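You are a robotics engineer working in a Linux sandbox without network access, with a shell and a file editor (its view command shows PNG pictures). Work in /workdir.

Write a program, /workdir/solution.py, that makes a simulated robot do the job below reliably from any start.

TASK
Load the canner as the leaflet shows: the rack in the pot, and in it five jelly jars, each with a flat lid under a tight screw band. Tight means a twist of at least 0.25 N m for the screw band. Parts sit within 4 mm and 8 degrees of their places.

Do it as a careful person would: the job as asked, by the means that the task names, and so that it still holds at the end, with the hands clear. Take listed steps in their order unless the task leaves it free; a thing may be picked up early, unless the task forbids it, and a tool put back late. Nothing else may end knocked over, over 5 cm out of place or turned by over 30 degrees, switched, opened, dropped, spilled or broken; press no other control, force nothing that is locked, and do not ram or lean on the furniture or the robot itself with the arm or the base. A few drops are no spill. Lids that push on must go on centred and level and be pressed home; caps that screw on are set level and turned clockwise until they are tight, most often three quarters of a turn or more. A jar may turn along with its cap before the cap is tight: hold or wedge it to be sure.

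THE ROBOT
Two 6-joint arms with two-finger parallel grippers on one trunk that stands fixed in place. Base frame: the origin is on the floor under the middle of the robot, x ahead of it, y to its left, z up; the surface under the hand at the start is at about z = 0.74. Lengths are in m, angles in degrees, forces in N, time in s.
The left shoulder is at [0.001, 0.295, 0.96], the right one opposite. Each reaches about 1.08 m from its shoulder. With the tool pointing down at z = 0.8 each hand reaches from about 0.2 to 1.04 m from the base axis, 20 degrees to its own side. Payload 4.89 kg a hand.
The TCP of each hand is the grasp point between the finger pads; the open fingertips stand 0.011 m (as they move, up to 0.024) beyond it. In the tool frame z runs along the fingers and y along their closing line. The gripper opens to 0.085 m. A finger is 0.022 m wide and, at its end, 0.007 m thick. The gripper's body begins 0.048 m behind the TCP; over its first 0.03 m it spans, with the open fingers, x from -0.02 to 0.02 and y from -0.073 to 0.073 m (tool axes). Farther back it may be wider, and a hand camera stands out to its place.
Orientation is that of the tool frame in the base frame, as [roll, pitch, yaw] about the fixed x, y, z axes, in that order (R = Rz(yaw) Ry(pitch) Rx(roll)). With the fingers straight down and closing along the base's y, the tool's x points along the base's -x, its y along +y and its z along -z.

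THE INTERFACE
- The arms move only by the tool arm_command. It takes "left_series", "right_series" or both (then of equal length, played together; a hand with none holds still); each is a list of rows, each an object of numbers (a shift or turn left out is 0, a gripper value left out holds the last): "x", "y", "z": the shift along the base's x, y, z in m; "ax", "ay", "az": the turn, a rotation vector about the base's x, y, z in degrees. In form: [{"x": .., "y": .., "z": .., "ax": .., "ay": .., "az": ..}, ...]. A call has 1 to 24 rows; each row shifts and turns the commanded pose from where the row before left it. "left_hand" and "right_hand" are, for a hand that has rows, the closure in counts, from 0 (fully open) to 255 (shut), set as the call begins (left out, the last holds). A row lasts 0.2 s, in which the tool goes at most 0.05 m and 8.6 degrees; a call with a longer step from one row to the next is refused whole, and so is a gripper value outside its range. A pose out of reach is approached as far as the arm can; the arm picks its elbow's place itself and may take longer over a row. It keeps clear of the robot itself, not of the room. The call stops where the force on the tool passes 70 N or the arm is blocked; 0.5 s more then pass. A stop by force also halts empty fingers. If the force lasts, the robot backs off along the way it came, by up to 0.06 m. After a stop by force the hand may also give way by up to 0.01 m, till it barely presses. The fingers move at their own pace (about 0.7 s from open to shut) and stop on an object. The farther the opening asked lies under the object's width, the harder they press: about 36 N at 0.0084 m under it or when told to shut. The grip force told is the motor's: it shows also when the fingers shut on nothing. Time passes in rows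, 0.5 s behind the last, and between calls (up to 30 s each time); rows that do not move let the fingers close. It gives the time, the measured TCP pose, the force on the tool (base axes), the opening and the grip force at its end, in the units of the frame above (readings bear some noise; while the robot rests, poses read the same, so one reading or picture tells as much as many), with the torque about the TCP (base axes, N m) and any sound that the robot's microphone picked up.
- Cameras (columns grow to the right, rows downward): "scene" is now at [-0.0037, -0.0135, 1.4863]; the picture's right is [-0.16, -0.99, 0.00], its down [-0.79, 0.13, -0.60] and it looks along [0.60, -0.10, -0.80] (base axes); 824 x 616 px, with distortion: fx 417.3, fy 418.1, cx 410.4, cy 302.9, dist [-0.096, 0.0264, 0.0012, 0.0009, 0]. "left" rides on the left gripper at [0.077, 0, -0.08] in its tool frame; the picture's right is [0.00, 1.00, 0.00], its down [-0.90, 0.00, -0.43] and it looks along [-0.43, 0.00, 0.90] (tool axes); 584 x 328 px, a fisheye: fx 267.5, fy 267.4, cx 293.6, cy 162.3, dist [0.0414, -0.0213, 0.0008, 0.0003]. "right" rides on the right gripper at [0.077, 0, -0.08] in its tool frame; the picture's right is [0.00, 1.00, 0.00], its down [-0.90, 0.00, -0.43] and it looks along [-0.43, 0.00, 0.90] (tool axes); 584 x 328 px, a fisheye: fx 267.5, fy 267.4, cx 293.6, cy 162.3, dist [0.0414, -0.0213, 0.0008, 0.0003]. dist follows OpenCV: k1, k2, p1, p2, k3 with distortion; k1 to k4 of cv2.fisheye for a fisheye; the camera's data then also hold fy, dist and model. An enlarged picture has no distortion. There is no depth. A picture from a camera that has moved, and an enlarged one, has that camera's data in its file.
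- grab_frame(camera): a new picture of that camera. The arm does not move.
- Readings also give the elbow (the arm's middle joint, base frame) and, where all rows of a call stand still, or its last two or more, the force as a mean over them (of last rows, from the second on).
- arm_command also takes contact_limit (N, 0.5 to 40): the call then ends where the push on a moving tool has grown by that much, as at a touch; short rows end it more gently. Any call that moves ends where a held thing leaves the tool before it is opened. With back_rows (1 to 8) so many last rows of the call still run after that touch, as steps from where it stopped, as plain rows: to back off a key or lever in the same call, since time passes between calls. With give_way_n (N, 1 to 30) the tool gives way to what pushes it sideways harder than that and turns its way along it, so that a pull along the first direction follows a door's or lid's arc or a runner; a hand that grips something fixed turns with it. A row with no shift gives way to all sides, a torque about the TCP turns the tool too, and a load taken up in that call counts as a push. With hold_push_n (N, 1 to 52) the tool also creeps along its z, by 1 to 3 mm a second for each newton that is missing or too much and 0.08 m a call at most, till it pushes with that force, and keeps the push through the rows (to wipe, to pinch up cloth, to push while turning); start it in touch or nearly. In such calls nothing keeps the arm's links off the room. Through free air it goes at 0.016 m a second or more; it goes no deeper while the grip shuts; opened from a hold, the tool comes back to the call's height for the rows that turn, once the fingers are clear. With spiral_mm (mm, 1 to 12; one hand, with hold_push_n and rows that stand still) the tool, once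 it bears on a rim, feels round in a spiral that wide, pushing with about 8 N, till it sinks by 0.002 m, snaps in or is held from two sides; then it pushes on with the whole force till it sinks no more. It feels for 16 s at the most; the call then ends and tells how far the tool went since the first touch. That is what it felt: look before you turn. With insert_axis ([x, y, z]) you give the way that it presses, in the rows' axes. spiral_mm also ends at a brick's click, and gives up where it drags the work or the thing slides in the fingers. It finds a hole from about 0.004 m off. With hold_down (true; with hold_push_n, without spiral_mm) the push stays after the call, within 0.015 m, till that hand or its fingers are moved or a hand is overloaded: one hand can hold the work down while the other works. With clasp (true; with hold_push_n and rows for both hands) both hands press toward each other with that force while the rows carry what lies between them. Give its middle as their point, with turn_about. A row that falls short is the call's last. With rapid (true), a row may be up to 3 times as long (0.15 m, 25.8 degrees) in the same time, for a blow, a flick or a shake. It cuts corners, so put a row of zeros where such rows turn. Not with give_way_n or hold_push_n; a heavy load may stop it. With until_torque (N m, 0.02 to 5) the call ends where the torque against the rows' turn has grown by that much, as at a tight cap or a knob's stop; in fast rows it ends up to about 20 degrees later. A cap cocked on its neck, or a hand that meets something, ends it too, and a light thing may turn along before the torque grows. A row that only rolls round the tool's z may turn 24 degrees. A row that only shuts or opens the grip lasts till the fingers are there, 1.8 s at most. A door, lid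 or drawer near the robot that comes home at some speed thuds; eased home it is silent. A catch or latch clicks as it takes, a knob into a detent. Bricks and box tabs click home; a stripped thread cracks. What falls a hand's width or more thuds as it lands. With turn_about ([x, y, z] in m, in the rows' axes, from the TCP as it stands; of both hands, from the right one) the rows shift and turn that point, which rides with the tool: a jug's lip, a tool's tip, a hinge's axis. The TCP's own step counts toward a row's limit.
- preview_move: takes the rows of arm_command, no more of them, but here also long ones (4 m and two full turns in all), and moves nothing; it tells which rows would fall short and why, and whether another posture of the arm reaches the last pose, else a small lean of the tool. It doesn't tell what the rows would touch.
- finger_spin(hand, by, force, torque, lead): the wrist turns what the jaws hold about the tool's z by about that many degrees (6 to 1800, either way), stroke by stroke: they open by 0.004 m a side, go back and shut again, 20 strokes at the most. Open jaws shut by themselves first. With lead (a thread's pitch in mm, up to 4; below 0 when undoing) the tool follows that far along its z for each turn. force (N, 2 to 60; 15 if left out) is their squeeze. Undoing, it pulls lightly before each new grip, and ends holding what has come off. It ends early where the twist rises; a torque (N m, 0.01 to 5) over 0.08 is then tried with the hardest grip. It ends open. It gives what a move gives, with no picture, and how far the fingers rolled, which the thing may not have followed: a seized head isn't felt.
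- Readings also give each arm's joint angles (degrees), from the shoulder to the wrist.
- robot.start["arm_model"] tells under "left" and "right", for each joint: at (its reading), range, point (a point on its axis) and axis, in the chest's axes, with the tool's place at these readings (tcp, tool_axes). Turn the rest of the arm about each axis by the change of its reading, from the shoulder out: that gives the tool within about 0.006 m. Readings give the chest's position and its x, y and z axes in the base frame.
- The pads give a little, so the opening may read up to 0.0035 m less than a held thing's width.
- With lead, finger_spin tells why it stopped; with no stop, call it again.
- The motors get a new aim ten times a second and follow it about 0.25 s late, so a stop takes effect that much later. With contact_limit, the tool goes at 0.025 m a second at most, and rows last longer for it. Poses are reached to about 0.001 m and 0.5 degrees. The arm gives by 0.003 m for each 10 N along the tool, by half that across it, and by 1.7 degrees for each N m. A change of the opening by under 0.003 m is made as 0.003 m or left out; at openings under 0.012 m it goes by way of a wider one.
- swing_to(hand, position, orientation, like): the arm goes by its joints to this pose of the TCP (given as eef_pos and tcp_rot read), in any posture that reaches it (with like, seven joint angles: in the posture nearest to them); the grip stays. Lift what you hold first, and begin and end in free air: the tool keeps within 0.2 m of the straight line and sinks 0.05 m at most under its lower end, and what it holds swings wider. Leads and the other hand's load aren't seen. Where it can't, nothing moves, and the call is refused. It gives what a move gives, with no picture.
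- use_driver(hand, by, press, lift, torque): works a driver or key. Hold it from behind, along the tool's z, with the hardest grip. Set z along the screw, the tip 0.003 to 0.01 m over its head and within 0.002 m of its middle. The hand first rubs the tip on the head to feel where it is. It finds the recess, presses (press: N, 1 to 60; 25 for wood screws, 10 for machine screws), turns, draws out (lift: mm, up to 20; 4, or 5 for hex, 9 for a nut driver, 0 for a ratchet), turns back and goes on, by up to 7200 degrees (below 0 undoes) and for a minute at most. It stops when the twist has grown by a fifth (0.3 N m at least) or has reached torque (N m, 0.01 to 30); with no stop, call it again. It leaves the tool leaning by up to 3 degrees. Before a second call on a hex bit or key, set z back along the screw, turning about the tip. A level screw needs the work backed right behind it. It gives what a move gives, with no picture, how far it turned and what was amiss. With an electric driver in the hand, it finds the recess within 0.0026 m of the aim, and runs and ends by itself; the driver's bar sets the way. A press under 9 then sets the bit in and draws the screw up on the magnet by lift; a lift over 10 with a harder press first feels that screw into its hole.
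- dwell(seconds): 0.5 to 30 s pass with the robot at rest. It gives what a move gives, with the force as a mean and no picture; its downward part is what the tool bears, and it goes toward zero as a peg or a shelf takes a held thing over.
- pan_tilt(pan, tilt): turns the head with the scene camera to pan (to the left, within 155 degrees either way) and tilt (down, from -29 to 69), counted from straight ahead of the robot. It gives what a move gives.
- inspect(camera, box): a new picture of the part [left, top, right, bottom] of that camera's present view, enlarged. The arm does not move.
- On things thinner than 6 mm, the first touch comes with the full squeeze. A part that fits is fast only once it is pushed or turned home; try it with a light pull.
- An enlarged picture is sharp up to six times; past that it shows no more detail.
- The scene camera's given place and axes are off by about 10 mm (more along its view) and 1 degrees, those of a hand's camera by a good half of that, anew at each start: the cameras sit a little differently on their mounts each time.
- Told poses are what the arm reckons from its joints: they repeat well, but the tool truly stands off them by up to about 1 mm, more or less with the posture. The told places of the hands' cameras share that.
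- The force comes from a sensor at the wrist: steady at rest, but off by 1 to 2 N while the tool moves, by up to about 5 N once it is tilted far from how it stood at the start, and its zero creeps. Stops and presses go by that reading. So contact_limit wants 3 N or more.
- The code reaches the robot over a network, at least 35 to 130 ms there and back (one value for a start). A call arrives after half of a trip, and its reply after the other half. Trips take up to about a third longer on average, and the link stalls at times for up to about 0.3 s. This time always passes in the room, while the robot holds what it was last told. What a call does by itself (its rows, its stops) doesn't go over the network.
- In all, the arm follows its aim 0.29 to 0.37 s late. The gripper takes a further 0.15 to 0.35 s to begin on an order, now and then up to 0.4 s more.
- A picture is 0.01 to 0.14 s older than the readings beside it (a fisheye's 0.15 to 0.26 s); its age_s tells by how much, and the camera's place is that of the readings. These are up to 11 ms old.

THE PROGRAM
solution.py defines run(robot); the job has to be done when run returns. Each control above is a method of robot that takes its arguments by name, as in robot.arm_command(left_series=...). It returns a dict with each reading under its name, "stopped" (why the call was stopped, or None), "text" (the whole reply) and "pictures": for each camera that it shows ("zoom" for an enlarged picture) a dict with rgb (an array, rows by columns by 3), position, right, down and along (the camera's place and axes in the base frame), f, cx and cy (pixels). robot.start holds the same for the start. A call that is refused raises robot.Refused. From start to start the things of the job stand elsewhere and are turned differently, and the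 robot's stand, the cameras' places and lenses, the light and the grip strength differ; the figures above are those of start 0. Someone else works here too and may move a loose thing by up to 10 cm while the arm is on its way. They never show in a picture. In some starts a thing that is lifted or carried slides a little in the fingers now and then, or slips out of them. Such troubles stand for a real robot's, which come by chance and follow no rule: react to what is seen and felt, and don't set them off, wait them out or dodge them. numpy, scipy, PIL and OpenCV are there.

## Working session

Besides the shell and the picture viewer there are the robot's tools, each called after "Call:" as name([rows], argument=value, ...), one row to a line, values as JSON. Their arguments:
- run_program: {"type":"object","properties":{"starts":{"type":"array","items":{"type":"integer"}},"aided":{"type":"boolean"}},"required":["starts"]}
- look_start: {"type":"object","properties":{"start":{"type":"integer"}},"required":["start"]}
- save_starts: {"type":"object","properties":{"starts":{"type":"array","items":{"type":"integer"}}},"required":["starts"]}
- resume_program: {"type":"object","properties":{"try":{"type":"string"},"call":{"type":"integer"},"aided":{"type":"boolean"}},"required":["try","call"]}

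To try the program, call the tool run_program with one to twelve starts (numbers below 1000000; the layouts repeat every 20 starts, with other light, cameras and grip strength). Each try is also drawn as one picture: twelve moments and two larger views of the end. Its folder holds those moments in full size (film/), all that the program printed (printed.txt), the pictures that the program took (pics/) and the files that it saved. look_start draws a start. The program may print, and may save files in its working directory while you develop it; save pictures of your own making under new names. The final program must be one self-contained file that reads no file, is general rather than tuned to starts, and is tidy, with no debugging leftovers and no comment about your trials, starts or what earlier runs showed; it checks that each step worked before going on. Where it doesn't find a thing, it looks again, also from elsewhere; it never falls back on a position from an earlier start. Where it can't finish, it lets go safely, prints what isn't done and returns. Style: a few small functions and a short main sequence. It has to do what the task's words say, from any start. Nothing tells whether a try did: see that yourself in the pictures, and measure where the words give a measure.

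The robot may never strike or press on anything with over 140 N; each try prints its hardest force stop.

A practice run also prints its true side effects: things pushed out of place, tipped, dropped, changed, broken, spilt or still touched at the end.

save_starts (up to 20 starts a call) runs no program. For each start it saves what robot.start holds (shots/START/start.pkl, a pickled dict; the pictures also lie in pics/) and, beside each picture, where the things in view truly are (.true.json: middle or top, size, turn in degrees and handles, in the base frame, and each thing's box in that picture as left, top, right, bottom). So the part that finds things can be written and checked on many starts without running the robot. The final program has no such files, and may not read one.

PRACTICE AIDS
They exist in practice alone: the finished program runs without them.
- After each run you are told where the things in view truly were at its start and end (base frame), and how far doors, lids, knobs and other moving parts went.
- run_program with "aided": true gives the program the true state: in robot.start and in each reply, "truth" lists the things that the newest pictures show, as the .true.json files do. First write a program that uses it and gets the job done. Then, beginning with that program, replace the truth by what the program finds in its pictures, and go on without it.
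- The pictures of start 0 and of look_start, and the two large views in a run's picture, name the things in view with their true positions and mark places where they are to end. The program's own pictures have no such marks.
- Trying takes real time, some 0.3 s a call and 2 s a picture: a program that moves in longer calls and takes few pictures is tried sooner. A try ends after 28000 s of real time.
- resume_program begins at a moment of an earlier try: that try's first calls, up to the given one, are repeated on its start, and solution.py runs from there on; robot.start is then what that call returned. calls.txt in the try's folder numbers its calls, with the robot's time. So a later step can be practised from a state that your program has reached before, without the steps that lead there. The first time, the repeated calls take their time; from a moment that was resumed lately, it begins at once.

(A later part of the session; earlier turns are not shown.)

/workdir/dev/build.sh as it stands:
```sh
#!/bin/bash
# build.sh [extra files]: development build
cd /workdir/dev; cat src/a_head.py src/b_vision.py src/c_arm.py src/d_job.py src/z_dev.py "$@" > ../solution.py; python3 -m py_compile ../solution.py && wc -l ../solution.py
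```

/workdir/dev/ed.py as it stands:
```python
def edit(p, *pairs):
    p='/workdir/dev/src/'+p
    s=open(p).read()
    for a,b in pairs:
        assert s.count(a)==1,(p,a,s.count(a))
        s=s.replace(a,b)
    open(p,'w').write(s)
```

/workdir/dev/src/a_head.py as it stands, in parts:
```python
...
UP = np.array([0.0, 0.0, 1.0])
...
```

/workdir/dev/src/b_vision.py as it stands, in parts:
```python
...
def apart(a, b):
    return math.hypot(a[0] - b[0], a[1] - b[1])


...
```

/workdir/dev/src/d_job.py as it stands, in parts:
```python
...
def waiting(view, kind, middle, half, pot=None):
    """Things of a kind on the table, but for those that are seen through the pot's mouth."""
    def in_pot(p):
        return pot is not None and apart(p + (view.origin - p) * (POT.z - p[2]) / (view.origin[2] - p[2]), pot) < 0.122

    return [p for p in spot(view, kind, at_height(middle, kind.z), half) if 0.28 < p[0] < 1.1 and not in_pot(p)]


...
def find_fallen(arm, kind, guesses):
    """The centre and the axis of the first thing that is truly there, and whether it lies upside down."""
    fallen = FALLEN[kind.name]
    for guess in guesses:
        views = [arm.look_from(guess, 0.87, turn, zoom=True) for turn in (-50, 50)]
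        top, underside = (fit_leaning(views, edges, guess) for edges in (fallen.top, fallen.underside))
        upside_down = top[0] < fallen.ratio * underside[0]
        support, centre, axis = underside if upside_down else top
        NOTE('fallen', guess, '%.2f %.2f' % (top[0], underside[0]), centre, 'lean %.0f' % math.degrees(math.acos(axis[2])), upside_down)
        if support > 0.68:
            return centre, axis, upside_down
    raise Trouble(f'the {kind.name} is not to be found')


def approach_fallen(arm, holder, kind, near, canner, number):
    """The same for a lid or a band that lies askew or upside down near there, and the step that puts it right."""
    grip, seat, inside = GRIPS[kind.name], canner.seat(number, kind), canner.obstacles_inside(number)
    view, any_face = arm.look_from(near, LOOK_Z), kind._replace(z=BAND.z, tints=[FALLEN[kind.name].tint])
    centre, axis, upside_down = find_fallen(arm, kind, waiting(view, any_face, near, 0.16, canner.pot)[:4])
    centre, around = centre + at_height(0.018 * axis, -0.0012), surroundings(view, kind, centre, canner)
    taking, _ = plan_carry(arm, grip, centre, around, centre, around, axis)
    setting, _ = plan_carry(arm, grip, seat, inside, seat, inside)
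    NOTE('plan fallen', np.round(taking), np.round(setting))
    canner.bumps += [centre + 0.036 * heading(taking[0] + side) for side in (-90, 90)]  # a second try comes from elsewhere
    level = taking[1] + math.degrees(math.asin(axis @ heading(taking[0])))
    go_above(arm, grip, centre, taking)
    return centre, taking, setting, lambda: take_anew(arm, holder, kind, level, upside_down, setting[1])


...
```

View /tmp/m.png

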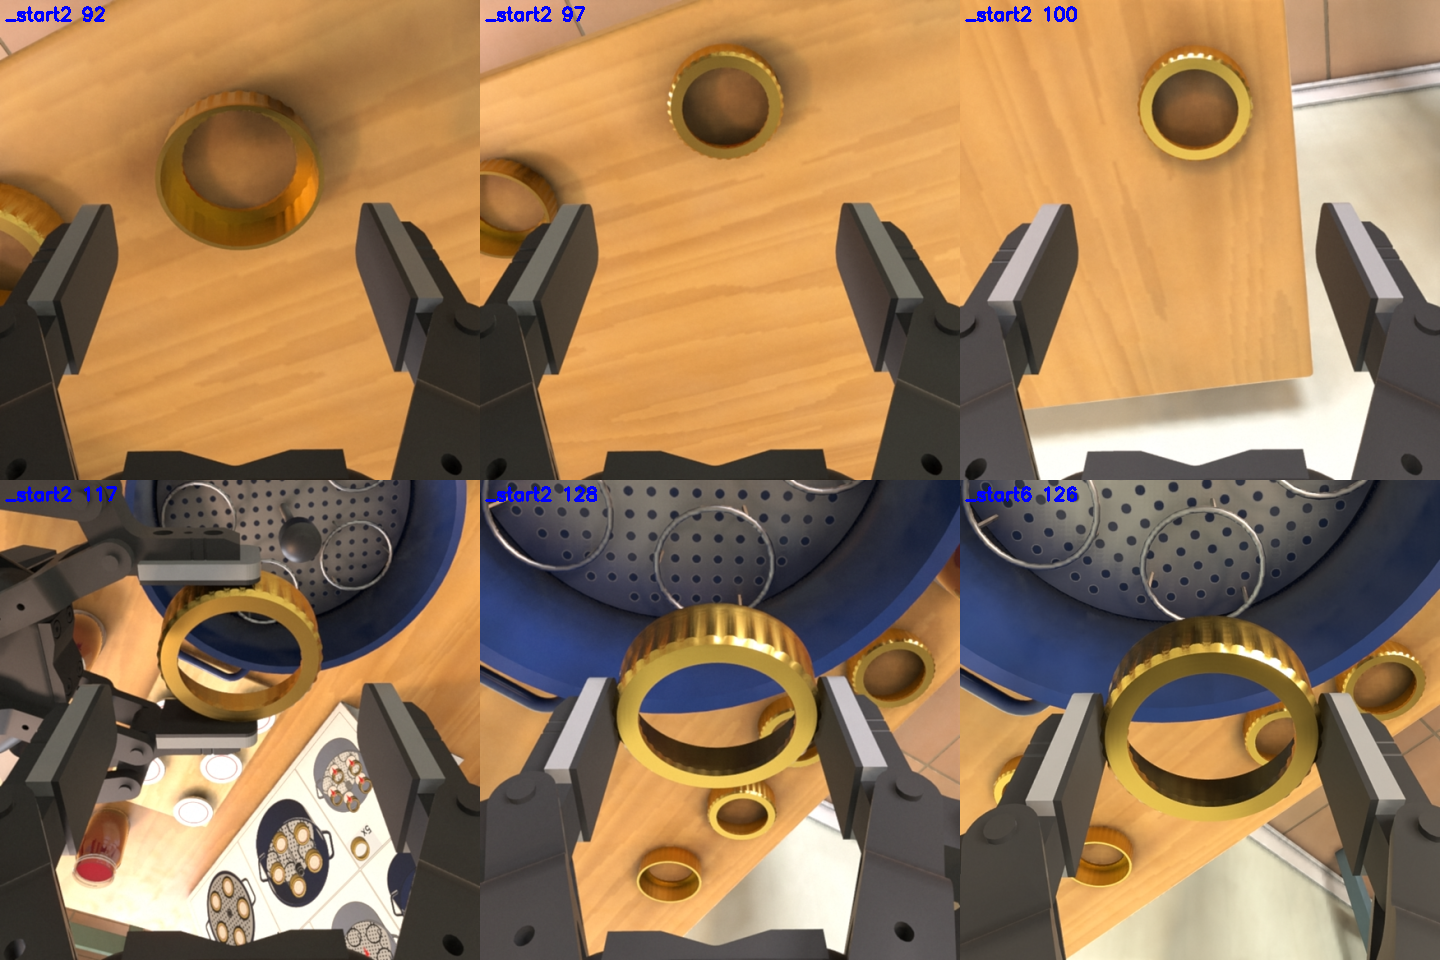

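```bash
cd /workdir/dev; cat > e4.py <<'EOF'
from ed import edit
edit('d_job.py',
("            return centre, axis, upside_down\n", "            return centre, UP if axis[2] > 0.99 else axis, upside_down\n"),
("""    centre, axis, upside_down = find_fallen(arm, kind, waiting(view, any_face, near, 0.16, canner.pot)[:4])
""", """    guesses = sorted(waiting(view, any_face, near, 0.16, canner.pot)[:4], key=lambda p: apart(p, near))
    centre, axis, upside_down = find_fallen(arm, kind, guesses)
"""))
EOF
python3 e4.py; ./build.sh x7.py
```

```text
1252 ../solution.py
```

Call:
run_program(starts=[17,2], aided=true)

```text
start 17: the program ran to its end; ended at 201 s after 130 calls; force stops 0; side effects: none; picture: runs/029_start17/film.png
truly, at the start (base frame, m): canner pot middle [0.807, -0.067, 0.79], turned -99.0 degrees; jar rack middle [0.899, 0.375, 0.81], turned -103.0 degrees; jelly jar middle [0.593, -0.171, 0.779], turned -94.0 degrees; flat lid middle [0.916, -0.338, 0.763], turned -90.0 degrees; jelly jar middle [0.6, -0.255, 0.779], turned -95.0 degrees; flat lid middle [0.916, -0.423, 0.763], turned -90.0 degrees; jelly jar middle [0.704, -0.359, 0.779], turned -172.0 degrees; flat lid middle [0.916, -0.508, 0.763], turned -90.0 degrees; jelly jar middle [0.749, -0.618, 0.779], turned -140.0 degrees; flat lid middle [0.832, -0.38, 0.763], turned -90.0 degrees; jelly jar middle [0.692, -0.477, 0.779], turned 53.0 degrees; flat lid middle [0.832, -0.466, 0.763], turned -90.0 degrees; screw band middle [0.599, -0.021, 0.748], turned -96.0 degrees; screw band middle [0.608, 0.073, 0.748], turned -96.0 degrees; screw band middle [0.594, 0.161, 0.748], turned -90.0 degrees; screw band middle [0.624, 0.259, 0.748], turned -99.0 degrees
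truly, at the end (base frame, m): canner pot middle [0.807, -0.067, 0.79], turned -99.0 degrees; jar rack middle [0.808, -0.066, 0.814], turned -99.0 degrees; jelly jar middle [0.593, -0.171, 0.779], turned -94.0 degrees; flat lid middle [0.916, -0.338, 0.763], turned -90.0 degrees; jelly jar middle [0.6, -0.255, 0.779], turned -95.0 degrees; flat lid middle [0.916, -0.423, 0.763], turned -90.0 degrees; jelly jar middle [0.704, -0.359, 0.779], turned -172.0 degrees; flat lid middle [0.916, -0.508, 0.763], turned -90.0 degrees; jelly jar middle [0.749, -0.618, 0.779], turned -140.0 degrees; flat lid middle [0.832, -0.38, 0.763], turned -90.0 degrees; jelly jar middle [0.692, -0.477, 0.779], turned 53.0 degrees; flat lid middle [0.832, -0.466, 0.763], turned -90.0 degrees; screw band middle [0.599, -0.021, 0.748], turned -96.0 degrees; screw band middle [0.608, 0.073, 0.748], turned -96.0 degrees; screw band middle [0.594, 0.161, 0.748], turned -90.0 degrees; screw band middle [0.752, -0.011, 0.762], turned 121.0 degrees

start 2: the program ran to its end; ended at 216 s after 132 calls; force stops 0; side effects: none; picture: runs/029_start2/film.png
truly, at the start (base frame, m): canner pot middle [0.641, 0.017, 0.79], turned -94.0 degrees; jar rack middle [0.665, 0.414, 0.81], turned 143.0 degrees; jelly jar middle [0.452, -0.021, 0.779], turned 17.0 degrees; flat lid middle [0.722, -0.205, 0.763], turned -90.0 degrees; jelly jar middle [0.509, -0.203, 0.779], turned -106.0 degrees; flat lid middle [0.722, -0.29, 0.763], turned -90.0 degrees; jelly jar middle [0.484, -0.332, 0.779], turned -129.0 degrees; flat lid middle [0.722, -0.375, 0.763], turned -90.0 degrees; jelly jar middle [0.635, -0.468, 0.779], turned -63.0 degrees; flat lid middle [0.638, -0.247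, 0.763], turned -90.0 degrees; jelly jar middle [0.538, -0.497, 0.779], turned 9.0 degrees; flat lid middle [0.638, -0.333, 0.763], turned -90.0 degrees; screw band middle [0.43, 0.074, 0.748], turned -92.0 degrees; screw band middle [0.452, 0.154, 0.748], turned -100.0 degrees; screw band middle [0.441, 0.244, 0.748], turned -102.0 degrees; screw band middle [0.447, 0.349, 0.748], turned -94.0 degrees
truly, at the end (base frame, m): canner pot middle [0.641, 0.017, 0.79], turned -94.0 degrees; jar rack middle [0.64, 0.017, 0.814], turned 122.0 degrees; jelly jar middle [0.452, -0.021, 0.779], turned 17.0 degrees; flat lid middle [0.722, -0.205, 0.763], turned -90.0 degrees; jelly jar middle [0.509, -0.203, 0.779], turned -106.0 degrees; flat lid middle [0.722, -0.29, 0.763], turned -90.0 degrees; jelly jar middle [0.484, -0.332, 0.779], turned -129.0 degrees; flat lid middle [0.722, -0.375, 0.763], turned -90.0 degrees; jelly jar middle [0.635, -0.468, 0.779], turned -63.0 degrees; flat lid middle [0.638, -0.247, 0.763], turned -90.0 degrees; jelly jar middle [0.538, -0.497, 0.779], turned 9.0 degrees; flat lid middle [0.638, -0.333, 0.763], turned -90.0 degrees; screw band middle [0.43, 0.074, 0.748], turned -92.0 degrees; screw band middle [0.452, 0.154, 0.748], turned -100.0 degrees; screw band middle [0.441, 0.244, 0.748], turned -102.0 degrees; screw band middle [0.58, 0.067, 0.762], turned 132.0 degrees
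```

```bash
cd /workdir; for s in 17 2; do echo "== $s"; grep -E "^(RESULT|TROUBLE|   approach)|# fallen|# plan fallen|# trouble|TRUE|out of reach" runs/029_start$s/log.txt | cut -c1-150; done
```

```text
== 17
   TRUE band [0.6, -0.001, 1.031] y-173 t179 | pot [0.807, -0.067, 0.79] y-99 t0 | rack [0.808, -0.066, 0.814] y-99 t0 
   approach the band does not stay in its place
  # fallen [0.6268 0.2562 0.756 ] 0.68 0.84 [0.6273 0.2557 0.756 ] lean 1 True
  # plan fallen [47.  0.] [118.   0.]
   TRUE band [0.601, -0.001, 1.03] y-62 t0 | pot [0.807, -0.067, 0.79] y-99 t0 | rack [0.808, -0.066, 0.814] y-99 t0 
RESULT band fallen [-0.7  0.4 -0.3] sup 0.91
== 2
   TRUE band [0.6, 0.0, 1.033] y-174 t180 | pot [0.641, 0.017, 0.79] y-94 t0 | rack [0.64, 0.017, 0.814] y122 t0 
   approach the band does not stay in its place
  # fallen [0.4478 0.3433 0.756 ] 0.64 0.78 [0.4474 0.344  0.7566] lean 6 True
  # plan fallen [59.  0.] [123.   0.]
   TRUE band [0.599, 0.0, 1.034] y-52 t0 | pot [0.641, 0.017, 0.79] y-94 t0 | rack [0.64, 0.017, 0.814] y122 t0 
RESULT band fallen [-0.  -1.2 -0. ] sup 0.92
```

```bash
cd /workdir/dev; cp -r src src_v6; ./build.sh; nproc
```

```text
1186 ../solution.py
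2
```

Call:
run_program(starts=[40,42,44,46,48,49,51,52,53,56,58,59], aided=true)

```text
start 40: the program ran to its end; ended at 913 s after 625 calls; force stops 0; side effects: none; picture: runs/030_start40/film.png
truly, at the start (base frame, m): canner pot middle [0.617, -0.112, 0.79], turned -86.0 degrees; jar rack middle [0.636, 0.226, 0.81], turned -86.0 degrees; jelly jar middle [0.404, -0.206, 0.779], turned -89.0 degrees; flat lid middle [0.689, -0.354, 0.763], turned -80.0 degrees; jelly jar middle [0.369, -0.292, 0.779], turned 113.0 degrees; flat lid middle [0.704, -0.437, 0.763], turned -80.0 degrees; jelly jar middle [0.438, -0.403, 0.779], turned -143.0 degrees; flat lid middle [0.72, -0.521, 0.763], turned -80.0 degrees; jelly jar middle [0.488, -0.526, 0.779], turned 44.0 degrees; flat lid middle [0.614, -0.41, 0.763], turned -80.0 degrees; jelly jar middle [0.479, -0.627, 0.779], turned -16.0 degrees; flat lid middle [0.629, -0.495, 0.763], turned -80.0 degrees; screw band middle [0.399, -0.106, 0.748], turned -105.0 degrees; screw band middle [0.431, -0.016, 0.748], turned -91.0 degrees; screw band middle [0.409, 0.086, 0.748], turned 26.0 degrees; screw band middle [0.57, 0.426, 0.748], turned 94.0 degrees
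truly, at the end (base frame, m): canner pot middle [0.617, -0.112, 0.79], turned -86.0 degrees; jar rack middle [0.617, -0.113, 0.814], turned -86.0 degrees; jelly jar middle [0.637, -0.038, 0.793], turned 3.0 degrees; flat lid middle [0.637, -0.038, 0.833], turned 4.0 degrees; jelly jar middle [0.695, -0.109, 0.793], turned -28.0 degrees; flat lid middle [0.551, -0.072, 0.833], turned 169.0 degrees; jelly jar middle [0.551, -0.072, 0.793], turned 94.0 degrees; flat lid middle [0.695, -0.109, 0.833], turned 150.0 degrees; jelly jar middle [0.558, -0.162, 0.793], turned -97.0 degrees; flat lid middle [0.558, -0.161, 0.833], turned 142.0 degrees; jelly jar middle [0.646, -0.185, 0.793], turned -156.0 degrees; flat lid middle [0.646, -0.186, 0.833], turned 143.0 degrees; screw band middle [0.646, -0.185, 0.828], turned 19.0 degrees; screw band middle [0.558, -0.162, 0.828], turned 33.0 degrees; screw band middle [0.551, -0.072, 0.828], turned 166.0 degrees; screw band middle [0.695, -0.109, 0.828], turned -135.0 degrees
Done: rack into the pot
Done: jars into the rack
Trying again: the lid does not stay in its place.
Done: lids onto the jars
Done: bands onto the lids
Done: bands tight
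Done: rack checked

start 42: the program ran to its end; ended at 873 s after 563 calls; force stops 0; side effects: none; picture: runs/030_start42/film.png
truly, at the start (base frame, m): canner pot middle [0.641, 0.017, 0.79], turned -94.0 degrees; jar rack middle [0.665, 0.415, 0.81], turned 143.0 degrees; jelly jar middle [0.452, -0.021, 0.779], turned 17.0 degrees; flat lid middle [0.722, -0.205, 0.763], turned -90.0 degrees; jelly jar middle [0.509, -0.202, 0.779], turned -106.0 degrees; flat lid middle [0.722, -0.29, 0.763], turned -90.0 degrees; jelly jar middle [0.484, -0.332, 0.779], turned -129.0 degrees; flat lid middle [0.722, -0.375, 0.763], turned -90.0 degrees; jelly jar middle [0.635, -0.467, 0.779], turned -63.0 degrees; flat lid middle [0.638, -0.247, 0.763], turned -90.0 degrees; jelly jar middle [0.538, -0.497, 0.779], turned 9.0 degrees; flat lid middle [0.638, -0.333, 0.763], turned -90.0 degrees; screw band middle [0.43, 0.074, 0.748], turned -92.0 degrees; screw band middle [0.452, 0.154, 0.748], turned -100.0 degrees; screw band middle [0.441, 0.244, 0.748], turned -102.0 degrees; screw band middle [0.447, 0.349, 0.748], turned -94.0 degrees
truly, at the end (base frame, m): canner pot middle [0.641, 0.017, 0.79], turned -94.0 degrees; jar rack middle [0.639, 0.017, 0.814], turned 121.0 degrees; jelly jar middle [0.572, -0.022, 0.793], turned -147.0 degrees; flat lid middle [0.716, 0.012, 0.833], turned -171.0 degrees; jelly jar middle [0.716, 0.012, 0.793], turned 141.0 degrees; flat lid middle [0.656, -0.058, 0.833], turned -125.0 degrees; jelly jar middle [0.656, -0.059, 0.793], turned -166.0 degrees; flat lid middle [0.572, -0.023, 0.833], turned 109.0 degrees; jelly jar middle [0.578, 0.068, 0.793], turned -164.0 degrees; flat lid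 middle [0.578, 0.068, 0.833], turned 172.0 degrees; jelly jar middle [0.669, 0.09, 0.793], turned -98.0 degrees; flat lid middle [0.669, 0.09, 0.833], turned 162.0 degrees; screw band middle [0.578, 0.068, 0.828], turned 77.0 degrees; screw band middle [0.716, 0.012, 0.828], turned 47.0 degrees; screw band middle [0.656, -0.059, 0.828], turned 130.0 degrees; screw band middle [0.572, -0.022, 0.828], turned 6.0 degrees
Done: rack into the pot
Done: jars into the rack
Done: lids onto the jars
Done: bands onto the lids
Done: bands tight
Done: rack checked

start 44: the program ran to its end; ended at 838 s after 563 calls; force stops 0; side effects: none; picture: runs/030_start44/film.png
truly, at the start (base frame, m): canner pot middle [0.712, -0.02, 0.79], turned -91.0 degrees; jar rack middle [0.807, 0.323, 0.81], turned -33.0 degrees; jelly jar middle [0.502, -0.101, 0.779], turned -152.0 degrees; flat lid middle [0.799, -0.25, 0.763], turned -90.0 degrees; jelly jar middle [0.549, -0.311, 0.779], turned 144.0 degrees; flat lid middle [0.8, -0.335, 0.763], turned -90.0 degrees; jelly jar middle [0.526, -0.201, 0.779], turned 69.0 degrees; flat lid middle [0.8, -0.42, 0.763], turned -90.0 degrees; jelly jar middle [0.54, -0.415, 0.779], turned 94.0 degrees; flat lid middle [0.716, -0.293, 0.763], turned -90.0 degrees; jelly jar middle [0.552, -0.523, 0.779], turned -161.0 degrees; flat lid middle [0.716, -0.379, 0.763], turned -90.0 degrees; screw band middle [0.502, 0.016, 0.748], turned -97.0 degrees; screw band middle [0.515, 0.177, 0.748], turned -57.0 degrees; screw band middle [0.571, 0.385, 0.748], turned 9.0 degrees; screw band middle [0.546, 0.272, 0.748], turned -107.0 degrees
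truly, at the end (base frame, m): canner pot middle [0.712, -0.02, 0.79], turned -91.0 degrees; jar rack middle [0.712, -0.02, 0.814], turned -92.0 degrees; jelly jar middle [0.733, -0.095, 0.793], turned 127.0 degrees; flat lid middle [0.738, 0.053, 0.833], turned -168.0 degrees; jelly jar middle [0.79, -0.023, 0.793], turned 72.0 degrees; flat lid middle [0.651, 0.028, 0.833], turned -163.0 degrees; jelly jar middle [0.738, 0.053, 0.793], turned -6.0 degrees; flat lid middle [0.79, -0.024, 0.833], turned 180.0 degrees; jelly jar middle [0.651, 0.027, 0.793], turned 19.0 degrees; flat lid middle [0.734, -0.094, 0.833], turned -169.0 degrees; jelly jar middle [0.648, -0.064, 0.793], turned 107.0 degrees; flat lid middle [0.648, -0.064, 0.833], turned 176.0 degrees; screw band middle [0.733, -0.095, 0.828], turned 85.0 degrees; screw band middle [0.651, 0.027, 0.828], turned 136.0 degrees; screw band middle [0.738, 0.053, 0.828], turned -162.0 degrees; screw band middle [0.648, -0.064, 0.828], turned 66.0 degrees
Done: rack into the pot
Done: jars into the rack
Done: lids onto the jars
Done: bands onto the lids
Done: bands tight
Done: rack checked

start 46: the program ran to its end; ended at 803 s after 568 calls; force stops 0; side effects: none; picture: runs/030_start46/film.png
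truly, at the start (base frame, m): canner pot middle [0.759, 0.062, 0.79], turned -85.0 degrees; jar rack middle [0.826, 0.384, 0.81], turned -89.0 degrees; jelly jar middle [0.548, -0.041, 0.779], turned -114.0 degrees; flat lid middle [0.819, -0.196, 0.763], turned -90.0 degrees; jelly jar middle [0.519, -0.211, 0.779], turned -5.0 degrees; flat lid middle [0.819, -0.281, 0.763], turned -90.0 degrees; jelly jar middle [0.649, -0.239, 0.779], turned -70.0 degrees; flat lid middle [0.818, -0.366, 0.763], turned -90.0 degrees; jelly jar middle [0.637, -0.355, 0.779], turned -135.0 degrees; flat lid middle [0.735, -0.238, 0.763], turned -90.0 degrees; jelly jar middle [0.68, -0.471, 0.779], turned 43.0 degrees; flat lid middle [0.734, -0.324, 0.763], turned -90.0 degrees; screw band middle [0.537, 0.083, 0.748], turned -180.0 degrees; screw band middle [0.552, 0.16, 0.748], turned -90.0 degrees; screw band middle [0.651, 0.332, 0.748], turned -70.0 degrees; screw band middle [0.564, 0.357, 0.748], turned 8.0 degrees
truly, at the end (base frame, m): canner pot middle [0.759, 0.062, 0.79], turned -85.0 degrees; jar rack middle [0.759, 0.063, 0.814], turned -84.0 degrees; jelly jar middle [0.701, 0.011, 0.793], turned -159.0 degrees; flat lid middle [0.692, 0.101, 0.833], turned -138.0 degrees; jelly jar middle [0.775, 0.138, 0.793], turned -41.0 degrees; flat lid middle [0.775, 0.138, 0.833], turned -129.0 degrees; jelly jar middle [0.837, 0.069, 0.793], turned -105.0 degrees; flat lid middle [0.837, 0.07, 0.833], turned -139.0 degrees; jelly jar middle [0.691, 0.101, 0.793], turned -175.0 degrees; flat lid middle [0.79, -0.009, 0.833], turned 172.0 degrees; jelly jar middle [0.79, -0.009, 0.793], turned -47.0 degrees; flat lid middle [0.7, 0.011, 0.833], turned -131.0 degrees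; screw band middle [0.79, -0.009, 0.828], turned -9.0 degrees; screw band middle [0.691, 0.101, 0.828], turned 139.0 degrees; screw band middle [0.837, 0.069, 0.828], turned 144.0 degrees; screw band middle [0.775, 0.138, 0.828], turned -127.0 degrees
Done: rack into the pot
Done: jars into the rack
Done: lids onto the jars
Done: bands onto the lids
Done: bands tight
Done: rack checked

start 48: the program ran to its end; ended at 60 s after 47 calls; force stops 0; side effects: none; picture: runs/030_start48/film.png
truly, at the start (base frame, m): canner pot middle [0.642, 0.0, 0.79], turned -90.0 degrees; jar rack middle [0.757, 0.294, 0.81], turned 93.0 degrees; jelly jar middle [0.45, -0.022, 0.779], turned -77.0 degrees; flat lid middle [0.713, -0.252, 0.763], turned -90.0 degrees; jelly jar middle [0.412, -0.168, 0.779], turned 131.0 degrees; flat lid middle [0.713, -0.337, 0.763], turned -90.0 degrees; jelly jar middle [0.446, -0.274, 0.779], turned -100.0 degrees; flat lid middle [0.714, -0.422, 0.763], turned -90.0 degrees; jelly jar middle [0.536, -0.34, 0.779], turned 14.0 degrees; flat lid middle [0.629, -0.294, 0.763], turned -90.0 degrees; jelly jar middle [0.515, -0.497, 0.779], turned -96.0 degrees; flat lid middle [0.629, -0.38, 0.763], turned -90.0 degrees; screw band middle [0.462, 0.073, 0.748], turned -102.0 degrees; screw band middle [0.445, 0.362, 0.748], turned 152.0 degrees; screw band middle [0.555, 0.246, 0.748], turned 99.0 degrees; screw band middle [0.455, 0.243, 0.748], turned 86.0 degrees
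truly, at the end (base frame, m): canner pot middle [0.642, 0.0, 0.79], turned -90.0 degrees; jar rack middle [0.757, 0.294, 0.81], turned 93.0 degrees; jelly jar middle [0.45, -0.022, 0.779], turned -77.0 degrees; flat lid middle [0.713, -0.252, 0.763], turned -90.0 degrees; jelly jar middle [0.412, -0.168, 0.779], turned 131.0 degrees; flat lid middle [0.713, -0.337, 0.763], turned -90.0 degrees; jelly jar middle [0.446, -0.274, 0.779], turned -100.0 degrees; flat lid middle [0.714, -0.422, 0.763], turned -90.0 degrees; jelly jar middle [0.536, -0.34, 0.779], turned 14.0 degrees; flat lid middle [0.629, -0.294, 0.763], turned -90.0 degrees; jelly jar middle [0.515, -0.497, 0.779], turned -96.0 degrees; flat lid middle [0.629, -0.38, 0.763], turned -90.0 degrees; screw band middle [0.462, 0.073, 0.748], turned -102.0 degrees; screw band middle [0.445, 0.362, 0.748], turned 152.0 degrees; screw band middle [0.555, 0.246, 0.748], turned 99.0 degrees; screw band middle [0.455, 0.243, 0.748], turned 86.0 degrees
Trying again: the rack is not where it was.
Trying again: the rack is not where it was.
Trying again: the rack is not where it was.
Trying again: the rack is not where it was.
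Stopped: the rack is not where it was. Not done: rack into the pot, jars into the rack, lids onto the jars, bands onto the lids, bands tight, rack checked

start 49: the program ran to its end; ended at 888 s after 581 calls; force stops 0; side effects: none; picture: runs/030_start49/film.png
truly, at the start (base frame, m): canner pot middle [0.763, -0.077, 0.79], turned -81.0 degrees; jar rack middle [0.803, 0.297, 0.81], turned -167.0 degrees; jelly jar middle [0.563, -0.146, 0.779], turned -99.0 degrees; flat lid middle [0.833, -0.323, 0.763], turned -96.0 degrees; jelly jar middle [0.544, -0.239, 0.779], turned -92.0 degrees; flat lid middle [0.824, -0.408, 0.763], turned -96.0 degrees; jelly jar middle [0.631, -0.521, 0.779], turned -41.0 degrees; flat lid middle [0.814, -0.492, 0.763], turned -96.0 degrees; jelly jar middle [0.548, -0.407, 0.779], turned 17.0 degrees; flat lid middle [0.745, -0.356, 0.763], turned -96.0 degrees; jelly jar middle [0.527, -0.544, 0.779], turned -160.0 degrees; flat lid middle [0.735, -0.441, 0.763], turned -96.0 degrees; screw band middle [0.563, -0.054, 0.748], turned 88.0 degrees; screw band middle [0.561, 0.06, 0.748], turned -81.0 degrees; screw band middle [0.538, 0.162, 0.748], turned -89.0 degrees; screw band middle [0.552, 0.24, 0.748], turned -90.0 degrees
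truly, at the end (base frame, m): canner pot middle [0.763, -0.076, 0.79], turned -81.0 degrees; jar rack middle [0.763, -0.076, 0.814], turned 135.0 degrees; jelly jar middle [0.839, -0.063, 0.793], turned 115.0 degrees; flat lid middle [0.839, -0.063, 0.833], turned 116.0 degrees; jelly jar middle [0.798, -0.145, 0.793], turned 137.0 degrees; flat lid middle [0.798, -0.146, 0.833], turned 132.0 degrees; jelly jar middle [0.774, 0.002, 0.793], turned -167.0 degrees; flat lid middle [0.707, -0.131, 0.833], turned 139.0 degrees; jelly jar middle [0.707, -0.131, 0.793], turned -102.0 degrees; flat lid middle [0.693, -0.041, 0.833], turned 131.0 degrees; jelly jar middle [0.693, -0.041, 0.793], turned 58.0 degrees; flat lid middle [0.775, 0.002, 0.833], turned 135.0 degrees; screw band middle [0.774, 0.002, 0.828], turned -108.0 degrees; screw band middle [0.693, -0.041, 0.828], turned 43.0 degrees; screw band middle [0.839, -0.063, 0.828], turned 29.0 degrees; screw band middle [0.707, -0.131, 0.828], turned 45.0 degrees
Done: rack into the pot
Done: jars into the rack
Done: lids onto the jars
Done: bands onto the lids
Done: bands tight
Done: rack checked

start 51: the program ran to its end; ended at 833 s after 591 calls; force stops 0; side effects: none; picture: runs/030_start51/film.png
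truly, at the start (base frame, m): canner pot middle [0.672, -0.051, 0.79], turned -84.0 degrees; jar rack middle [0.757, 0.306, 0.81], turned -106.0 degrees; jelly jar middle [0.461, -0.161, 0.779], turned -78.0 degrees; flat lid middle [0.714, -0.296, 0.763], turned -90.0 degrees; jelly jar middle [0.51, -0.457, 0.779], turned 2.0 degrees; flat lid middle [0.714, -0.381, 0.763], turned -90.0 degrees; jelly jar middle [0.547, -0.373, 0.779], turned -91.0 degrees; flat lid middle [0.714, -0.466, 0.763], turned -90.0 degrees; jelly jar middle [0.455, -0.291, 0.779], turned -8.0 degrees; flat lid middle [0.63, -0.338, 0.763], turned -90.0 degrees; jelly jar middle [0.436, -0.582, 0.779], turned 37.0 degrees; flat lid middle [0.63, -0.424, 0.763], turned -90.0 degrees; screw band middle [0.452, -0.061, 0.748], turned -115.0 degrees; screw band middle [0.452, 0.118, 0.748], turned -90.0 degrees; screw band middle [0.422, 0.274, 0.748], turned 135.0 degrees; screw band middle [0.522, 0.402, 0.748], turned -71.0 degrees
truly, at the end (base frame, m): canner pot middle [0.672, -0.051, 0.79], turned -84.0 degrees; jar rack middle [0.672, -0.051, 0.814], turned -156.0 degrees; jelly jar middle [0.604, -0.011, 0.793], turned -161.0 degrees; flat lid middle [0.704, -0.122, 0.833], turned -174.0 degrees; jelly jar middle [0.615, -0.102, 0.793], turned -84.0 degrees; flat lid middle [0.687, 0.025, 0.833], turned -147.0 degrees; jelly jar middle [0.703, -0.122, 0.793], turned 173.0 degrees; flat lid middle [0.749, -0.043, 0.833], turned -176.0 degrees; jelly jar middle [0.749, -0.043, 0.793], turned -75.0 degrees; flat lid middle [0.604, -0.011, 0.833], turned -174.0 degrees; jelly jar middle [0.688, 0.025, 0.793], turned -19.0 degrees; flat lid middle [0.614, -0.102, 0.833], turned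 179.0 degrees; screw band middle [0.615, -0.102, 0.828], turned 59.0 degrees; screw band middle [0.604, -0.011, 0.828], turned 85.0 degrees; screw band middle [0.749, -0.043, 0.828], turned -46.0 degrees; screw band middle [0.703, -0.122, 0.828], turned 105.0 degrees
Done: rack into the pot
Trying again: the jar is not where it was.
Done: jars into the rack
Done: lids onto the jars
Done: bands onto the lids
Done: bands tight
Done: rack checked

start 52: the program ran to its end; ended at 832 s after 564 calls; force stops 0; side effects: none; picture: runs/030_start52/film.png
truly, at the start (base frame, m): canner pot middle [0.781, 0.01, 0.79], turned -91.0 degrees; jar rack middle [0.957, 0.309, 0.81], turned 94.0 degrees; jelly jar middle [0.582, -0.053, 0.779], turned -86.0 degrees; flat lid middle [0.893, -0.224, 0.763], turned -95.0 degrees; jelly jar middle [0.587, -0.221, 0.779], turned -41.0 degrees; flat lid middle [0.886, -0.309, 0.763], turned -95.0 degrees; jelly jar middle [0.689, -0.229, 0.779], turned 4.0 degrees; flat lid middle [0.879, -0.394, 0.763], turned -95.0 degrees; jelly jar middle [0.589, -0.478, 0.779], turned -70.0 degrees; flat lid middle [0.806, -0.259, 0.763], turned -95.0 degrees; jelly jar middle [0.634, -0.378, 0.779], turned -113.0 degrees; flat lid middle [0.799, -0.345, 0.763], turned -95.0 degrees; screw band middle [0.593, 0.145, 0.748], turned -93.0 degrees; screw band middle [0.679, 0.258, 0.748], turned -90.0 degrees; screw band middle [0.699, 0.406, 0.748], turned -175.0 degrees; screw band middle [0.584, 0.374, 0.748], turned 26.0 degrees
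truly, at the end (base frame, m): canner pot middle [0.781, 0.01, 0.79], turned -91.0 degrees; jar rack middle [0.781, 0.01, 0.814], turned 54.0 degrees; jelly jar middle [0.718, 0.057, 0.793], turned 153.0 degrees; flat lid middle [0.804, -0.065, 0.833], turned -175.0 degrees; jelly jar middle [0.804, -0.065, 0.793], turned -126.0 degrees; flat lid middle [0.717, -0.036, 0.833], turned -168.0 degrees; jelly jar middle [0.717, -0.036, 0.793], turned -71.0 degrees; flat lid middle [0.718, 0.057, 0.833], turned 145.0 degrees; jelly jar middle [0.859, 0.009, 0.793], turned -162.0 degrees; flat lid middle [0.86, 0.009, 0.833], turned 133.0 degrees; jelly jar middle [0.805, 0.084, 0.793], turned 148.0 degrees; flat lid middle [0.805, 0.084, 0.833], turned 167.0 degrees; screw band middle [0.805, 0.084, 0.828], turned 77.0 degrees; screw band middle [0.859, 0.009, 0.828], turned 45.0 degrees; screw band middle [0.804, -0.065, 0.828], turned 3.0 degrees; screw band middle [0.718, 0.057, 0.828], turned 171.0 degrees
Done: rack into the pot
Done: jars into the rack
Done: lids onto the jars
Done: bands onto the lids
Done: bands tight
Done: rack checked

start 53: the program ran to its end; ended at 932 s after 642 calls; force stops 0; side effects: none; picture: runs/030_start53/film.png
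truly, at the start (base frame, m): canner pot middle [0.771, -0.088, 0.79], turned -92.0 degrees; jar rack middle [0.847, 0.32, 0.81], turned 8.0 degrees; jelly jar middle [0.56, -0.115, 0.779], turned -82.0 degrees; flat lid middle [0.791, -0.314, 0.763], turned -81.0 degrees; jelly jar middle [0.615, -0.304, 0.779], turned -29.0 degrees; flat lid middle [0.804, -0.398, 0.763], turned -81.0 degrees; jelly jar middle [0.606, -0.403, 0.779], turned 31.0 degrees; flat lid middle [0.818, -0.482, 0.763], turned -81.0 degrees; jelly jar middle [0.557, -0.21, 0.779], turned -104.0 degrees; flat lid middle [0.714, -0.369, 0.763], turned -81.0 degrees; jelly jar middle [0.592, -0.544, 0.779], turned 36.0 degrees; flat lid middle [0.728, -0.454, 0.763], turned -81.0 degrees; screw band middle [0.537, -0.033, 0.748], turned -87.0 degrees; screw band middle [0.591, 0.069, 0.748], turned -96.0 degrees; screw band middle [0.599, 0.202, 0.748], turned -70.0 degrees; screw band middle [0.692, 0.126, 0.748], turned -157.0 degrees
truly, at the end (base frame, m): canner pot middle [0.771, -0.088, 0.79], turned -92.0 degrees; jar rack middle [0.771, -0.088, 0.814], turned -19.0 degrees; jelly jar middle [0.709, -0.04, 0.793], turned 178.0 degrees; flat lid middle [0.709, -0.041, 0.833], turned -176.0 degrees; jelly jar middle [0.797, -0.013, 0.793], turned -139.0 degrees; flat lid middle [0.707, -0.133, 0.833], turned -164.0 degrees; jelly jar middle [0.707, -0.133, 0.793], turned -52.0 degrees; flat lid middle [0.797, -0.013, 0.833], turned 166.0 degrees; jelly jar middle [0.85, -0.089, 0.793], turned 155.0 degrees; flat lid middle [0.849, -0.089, 0.833], turned 170.0 degrees; jelly jar middle [0.793, -0.164, 0.793], turned -36.0 degrees; flat lid middle [0.793, -0.164, 0.833], turned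 -158.0 degrees; screw band middle [0.85, -0.089, 0.828], turned 78.0 degrees; screw band middle [0.707, -0.133, 0.828], turned 84.0 degrees; screw band middle [0.709, -0.04, 0.828], turned 90.0 degrees; screw band middle [0.793, -0.164, 0.828], turned 32.0 degrees
Done: rack into the pot
Trying again: the jar slipped out.
Done: jars into the rack
Done: lids onto the jars
Done: bands onto the lids
Done: bands tight
Done: rack checked

start 56: the program ran to its end; ended at 890 s after 597 calls; force stops 0; side effects: none; picture: runs/030_start56/film.png
truly, at the start (base frame, m): canner pot middle [0.638, -0.077, 0.79], turned -94.0 degrees; jar rack middle [0.721, 0.309, 0.81], turned -139.0 degrees; jelly jar middle [0.44, -0.141, 0.779], turned -83.0 degrees; flat lid middle [0.72, -0.305, 0.763], turned -95.0 degrees; jelly jar middle [0.448, -0.257, 0.779], turned -92.0 degrees; flat lid middle [0.712, -0.39, 0.763], turned -95.0 degrees; jelly jar middle [0.455, -0.55, 0.779], turned -44.0 degrees; flat lid middle [0.704, -0.475, 0.763], turned -95.0 degrees; jelly jar middle [0.533, -0.394, 0.779], turned 7.0 degrees; flat lid middle [0.632, -0.34, 0.763], turned -95.0 degrees; jelly jar middle [0.447, -0.414, 0.779], turned -160.0 degrees; flat lid middle [0.625, -0.425, 0.763], turned -95.0 degrees; screw band middle [0.42, -0.047, 0.748], turned -150.0 degrees; screw band middle [0.445, 0.048, 0.748], turned -89.0 degrees; screw band middle [0.458, 0.144, 0.748], turned 17.0 degrees; screw band middle [0.462, 0.232, 0.748], turned -95.0 degrees
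truly, at the end (base frame, m): canner pot middle [0.638, -0.077, 0.79], turned -94.0 degrees; jar rack middle [0.638, -0.077, 0.814], turned -167.0 degrees; jelly jar middle [0.716, -0.085, 0.793], turned -150.0 degrees; flat lid middle [0.716, -0.084, 0.833], turned -165.0 degrees; jelly jar middle [0.668, -0.006, 0.793], turned -167.0 degrees; flat lid middle [0.668, -0.005, 0.833], turned -172.0 degrees; jelly jar middle [0.572, -0.119, 0.793], turned -158.0 degrees; flat lid middle [0.657, -0.153, 0.833], turned -173.0 degrees; jelly jar middle [0.656, -0.153, 0.793], turned -98.0 degrees; flat lid middle [0.572, -0.118, 0.833], turned 148.0 degrees; jelly jar middle [0.579, -0.027, 0.793], turned 135.0 degrees; flat lid middle [0.579, -0.027, 0.833], turned -162.0 degrees; screw band middle [0.572, -0.119, 0.828], turned 1.0 degrees; screw band middle [0.579, -0.027, 0.828], turned 114.0 degrees; screw band middle [0.668, -0.006, 0.828], turned -156.0 degrees; screw band middle [0.716, -0.085, 0.828], turned 109.0 degrees
Done: rack into the pot
Done: jars into the rack
Done: lids onto the jars
Done: bands onto the lids
Done: bands tight
Done: rack checked

start 58: the program ran to its end; ended at 808 s after 548 calls; force stops 0; side effects: none; picture: runs/030_start58/film.png
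truly, at the start (base frame, m): canner pot middle [0.636, -0.118, 0.79], turned -93.0 degrees; jar rack middle [0.694, 0.259, 0.81], turned 62.0 degrees; jelly jar middle [0.435, -0.172, 0.779], turned -93.0 degrees; flat lid middle [0.744, -0.388, 0.763], turned -95.0 degrees; jelly jar middle [0.443, -0.294, 0.779], turned 3.0 degrees; flat lid middle [0.736, -0.472, 0.763], turned -95.0 degrees; jelly jar middle [0.546, -0.374, 0.779], turned -151.0 degrees; flat lid middle [0.728, -0.557, 0.763], turned -95.0 degrees; jelly jar middle [0.494, -0.488, 0.779], turned -162.0 degrees; flat lid middle [0.656, -0.422, 0.763], turned -95.0 degrees; jelly jar middle [0.499, -0.654, 0.779], turned 152.0 degrees; flat lid middle [0.648, -0.507, 0.763], turned -95.0 degrees; screw band middle [0.431, -0.081, 0.748], turned -51.0 degrees; screw band middle [0.452, 0.024, 0.748], turned -93.0 degrees; screw band middle [0.477, 0.105, 0.748], turned -98.0 degrees; screw band middle [0.455, 0.234, 0.748], turned -76.0 degrees
truly, at the end (base frame, m): canner pot middle [0.636, -0.118, 0.79], turned -93.0 degrees; jar rack middle [0.636, -0.117, 0.814], turned 50.0 degrees; jelly jar middle [0.714, -0.123, 0.793], turned 167.0 degrees; flat lid middle [0.57, -0.159, 0.833], turned 169.0 degrees; jelly jar middle [0.576, -0.067, 0.793], turned -113.0 degrees; flat lid middle [0.655, -0.193, 0.833], turned 153.0 degrees; jelly jar middle [0.57, -0.158, 0.793], turned 113.0 degrees; flat lid middle [0.576, -0.067, 0.833], turned 151.0 degrees; jelly jar middle [0.655, -0.193, 0.793], turned 89.0 degrees; flat lid middle [0.665, -0.044, 0.833], turned 135.0 degrees; jelly jar middle [0.666, -0.044, 0.793], turned 22.0 degrees; flat lid middle [0.714, -0.123, 0.833], turned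 162.0 degrees; screw band middle [0.666, -0.044, 0.828], turned 88.0 degrees; screw band middle [0.655, -0.193, 0.828], turned 57.0 degrees; screw band middle [0.714, -0.123, 0.828], turned 62.0 degrees; screw band middle [0.576, -0.067, 0.828], turned 73.0 degrees
Done: rack into the pot
Done: jars into the rack
Done: lids onto the jars
Done: bands onto the lids
Done: bands tight
Done: rack checked

start 59: the program ran to its end; ended at 852 s after 579 calls; force stops 0; side effects: none; picture: runs/030_start59/film.png
truly, at the start (base frame, m): canner pot middle [0.72, 0.022, 0.79], turned -97.0 degrees; jar rack middle [0.803, 0.36, 0.81], turned 107.0 degrees; jelly jar middle [0.5, -0.1, 0.779], turned -75.0 degrees; flat lid middle [0.787, -0.214, 0.763], turned -81.0 degrees; jelly jar middle [0.49, -0.207, 0.779], turned -84.0 degrees; flat lid middle [0.801, -0.298, 0.763], turned -81.0 degrees; jelly jar middle [0.593, -0.203, 0.779], turned -12.0 degrees; flat lid middle [0.814, -0.382, 0.763], turned -81.0 degrees; jelly jar middle [0.487, -0.362, 0.779], turned 1.0 degrees; flat lid middle [0.711, -0.269, 0.763], turned -81.0 degrees; jelly jar middle [0.601, -0.376, 0.779], turned -168.0 degrees; flat lid middle [0.725, -0.354, 0.763], turned -81.0 degrees; screw band middle [0.504, -0.002, 0.748], turned 75.0 degrees; screw band middle [0.491, 0.09, 0.748], turned -96.0 degrees; screw band middle [0.507, 0.225, 0.748], turned -86.0 degrees; screw band middle [0.544, 0.413, 0.748], turned -67.0 degrees
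truly, at the end (base frame, m): canner pot middle [0.72, 0.022, 0.79], turned -97.0 degrees; jar rack middle [0.72, 0.022, 0.814], turned 46.0 degrees; jelly jar middle [0.754, 0.092, 0.793], turned -81.0 degrees; flat lid middle [0.734, -0.054, 0.833], turned 173.0 degrees; jelly jar middle [0.734, -0.055, 0.793], turned 170.0 degrees; flat lid middle [0.65, -0.015, 0.833], turned -166.0 degrees; jelly jar middle [0.663, 0.076, 0.793], turned -34.0 degrees; flat lid middle [0.663, 0.075, 0.833], turned -102.0 degrees; jelly jar middle [0.65, -0.015, 0.793], turned -85.0 degrees; flat lid middle [0.753, 0.092, 0.833], turned -85.0 degrees; jelly jar middle [0.797, 0.011, 0.793], turned -141.0 degrees; flat lid middle [0.798, 0.011, 0.833], turned -37.0 degrees; screw band middle [0.754, 0.092, 0.828], turned -26.0 degrees; screw band middle [0.797, 0.011, 0.828], turned 180.0 degrees; screw band middle [0.734, -0.055, 0.828], turned 77.0 degrees; screw band middle [0.663, 0.076, 0.828], turned 175.0 degrees
Done: rack into the pot
Done: jars into the rack
Done: lids onto the jars
Done: bands onto the lids
Done: bands tight
Done: rack checked
```

```bash
cd /workdir; for d in runs/030_*; do echo "== $d"; grep -E "^  # (trouble|top up|spiral|fallen)|FAILS|^real|Traceback" $d/log.txt | cut -c1-150; done
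```

```text
== runs/030_start40
     fit jar FAILS near [ 0.4025 -0.2056  0.807 ] sup 0.15
  # trouble place the lid does not stay in its place
  # top up 0.59
  # top up 0.35
  # top up 0.42
  # top up 0.37
  # top up 0.43
real time 5002.902927875519 cpu 25.457666127
== runs/030_start42
     fit jar FAILS near [ 0.4494 -0.0219  0.807 ] sup 0.11
  # top up 0.47
  # top up 0.41
  # top up 0.51
  # top up 0.39
  # top up 0.51
real time 4737.529007673264 cpu 23.272755489
== runs/030_start44
  # top up 0.42000000000000004
  # top up 0.44
  # top up 0.39
  # top up 0.29
  # top up 0.33999999999999997
  # top up 0.51
real time 4492.319946527481 cpu 23.331164688
== runs/030_start46
  # top up 0.36
  # top up 0.48
  # top up 0.47
  # top up 0.52
  # top up 0.37
real time 4333.6274383068085 cpu 23.784030495
== runs/030_start48
  # trouble load_rack the rack is not where it was
  # trouble load_rack the rack is not where it was
  # trouble load_rack the rack is not where it was
  # trouble load_rack the rack is not where it was
  # trouble load_rack the rack is not where it was
real time 254.56062054634094 cpu 1.39484441
== runs/030_start49
  # top up 0.42
  # top up 0.38
  # top up 0.45
  # top up 0.52
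  # top up 0.38
real time 4718.047821998596 cpu 23.633161088
== runs/030_start51
  # trouble place the jar is not where it was
     fit jar FAILS near [0.6882 0.0252 0.821 ] sup 0.24
  # top up 0.44
  # top up 0.44
  # top up 0.45
  # top up 0.5
  # top up 0.4
real time 4567.465783596039 cpu 25.396492685
== runs/030_start52
  # top up 0.42
  # top up 0.39
  # top up 0.38
  # top up 0.5
  # top up 0.36000000000000004
real time 4455.8451137542725 cpu 23.645523664
== runs/030_start53
  # trouble place the jar slipped out
     fit jar FAILS near [ 0.7104 -0.0396  0.821 ] sup 0.23
  # spiral [ 1.9  2.1 -0.9]
  # top up 0.39
  # top up 0.51
  # top up 0.44
  # top up 0.39
  # top up 0.43
real time 5322.220098733902 cpu 27.605239005
== runs/030_start56
  # top up 0.47000000000000003
  # top up 0.46
  # top up 0.49
  # top up 0.19
  # top up 0.49
  # top up 0.41000000000000003
real time 5030.2567002773285 cpu 24.02948759
== runs/030_start58
  # top up 0.48
  # top up 0.37
  # top up 0.51
  # top up 0.36
  # top up 0.31
real time 4560.961980104446 cpu 23.023604173
== runs/030_start59
  # top up 0.43
  # top up 0.22
  # top up 0.61
  # top up 0.41000000000000003
  # top up 0.4
  # top up 0.42000000000000004
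real time 4842.816720485687 cpu 23.877672188
```

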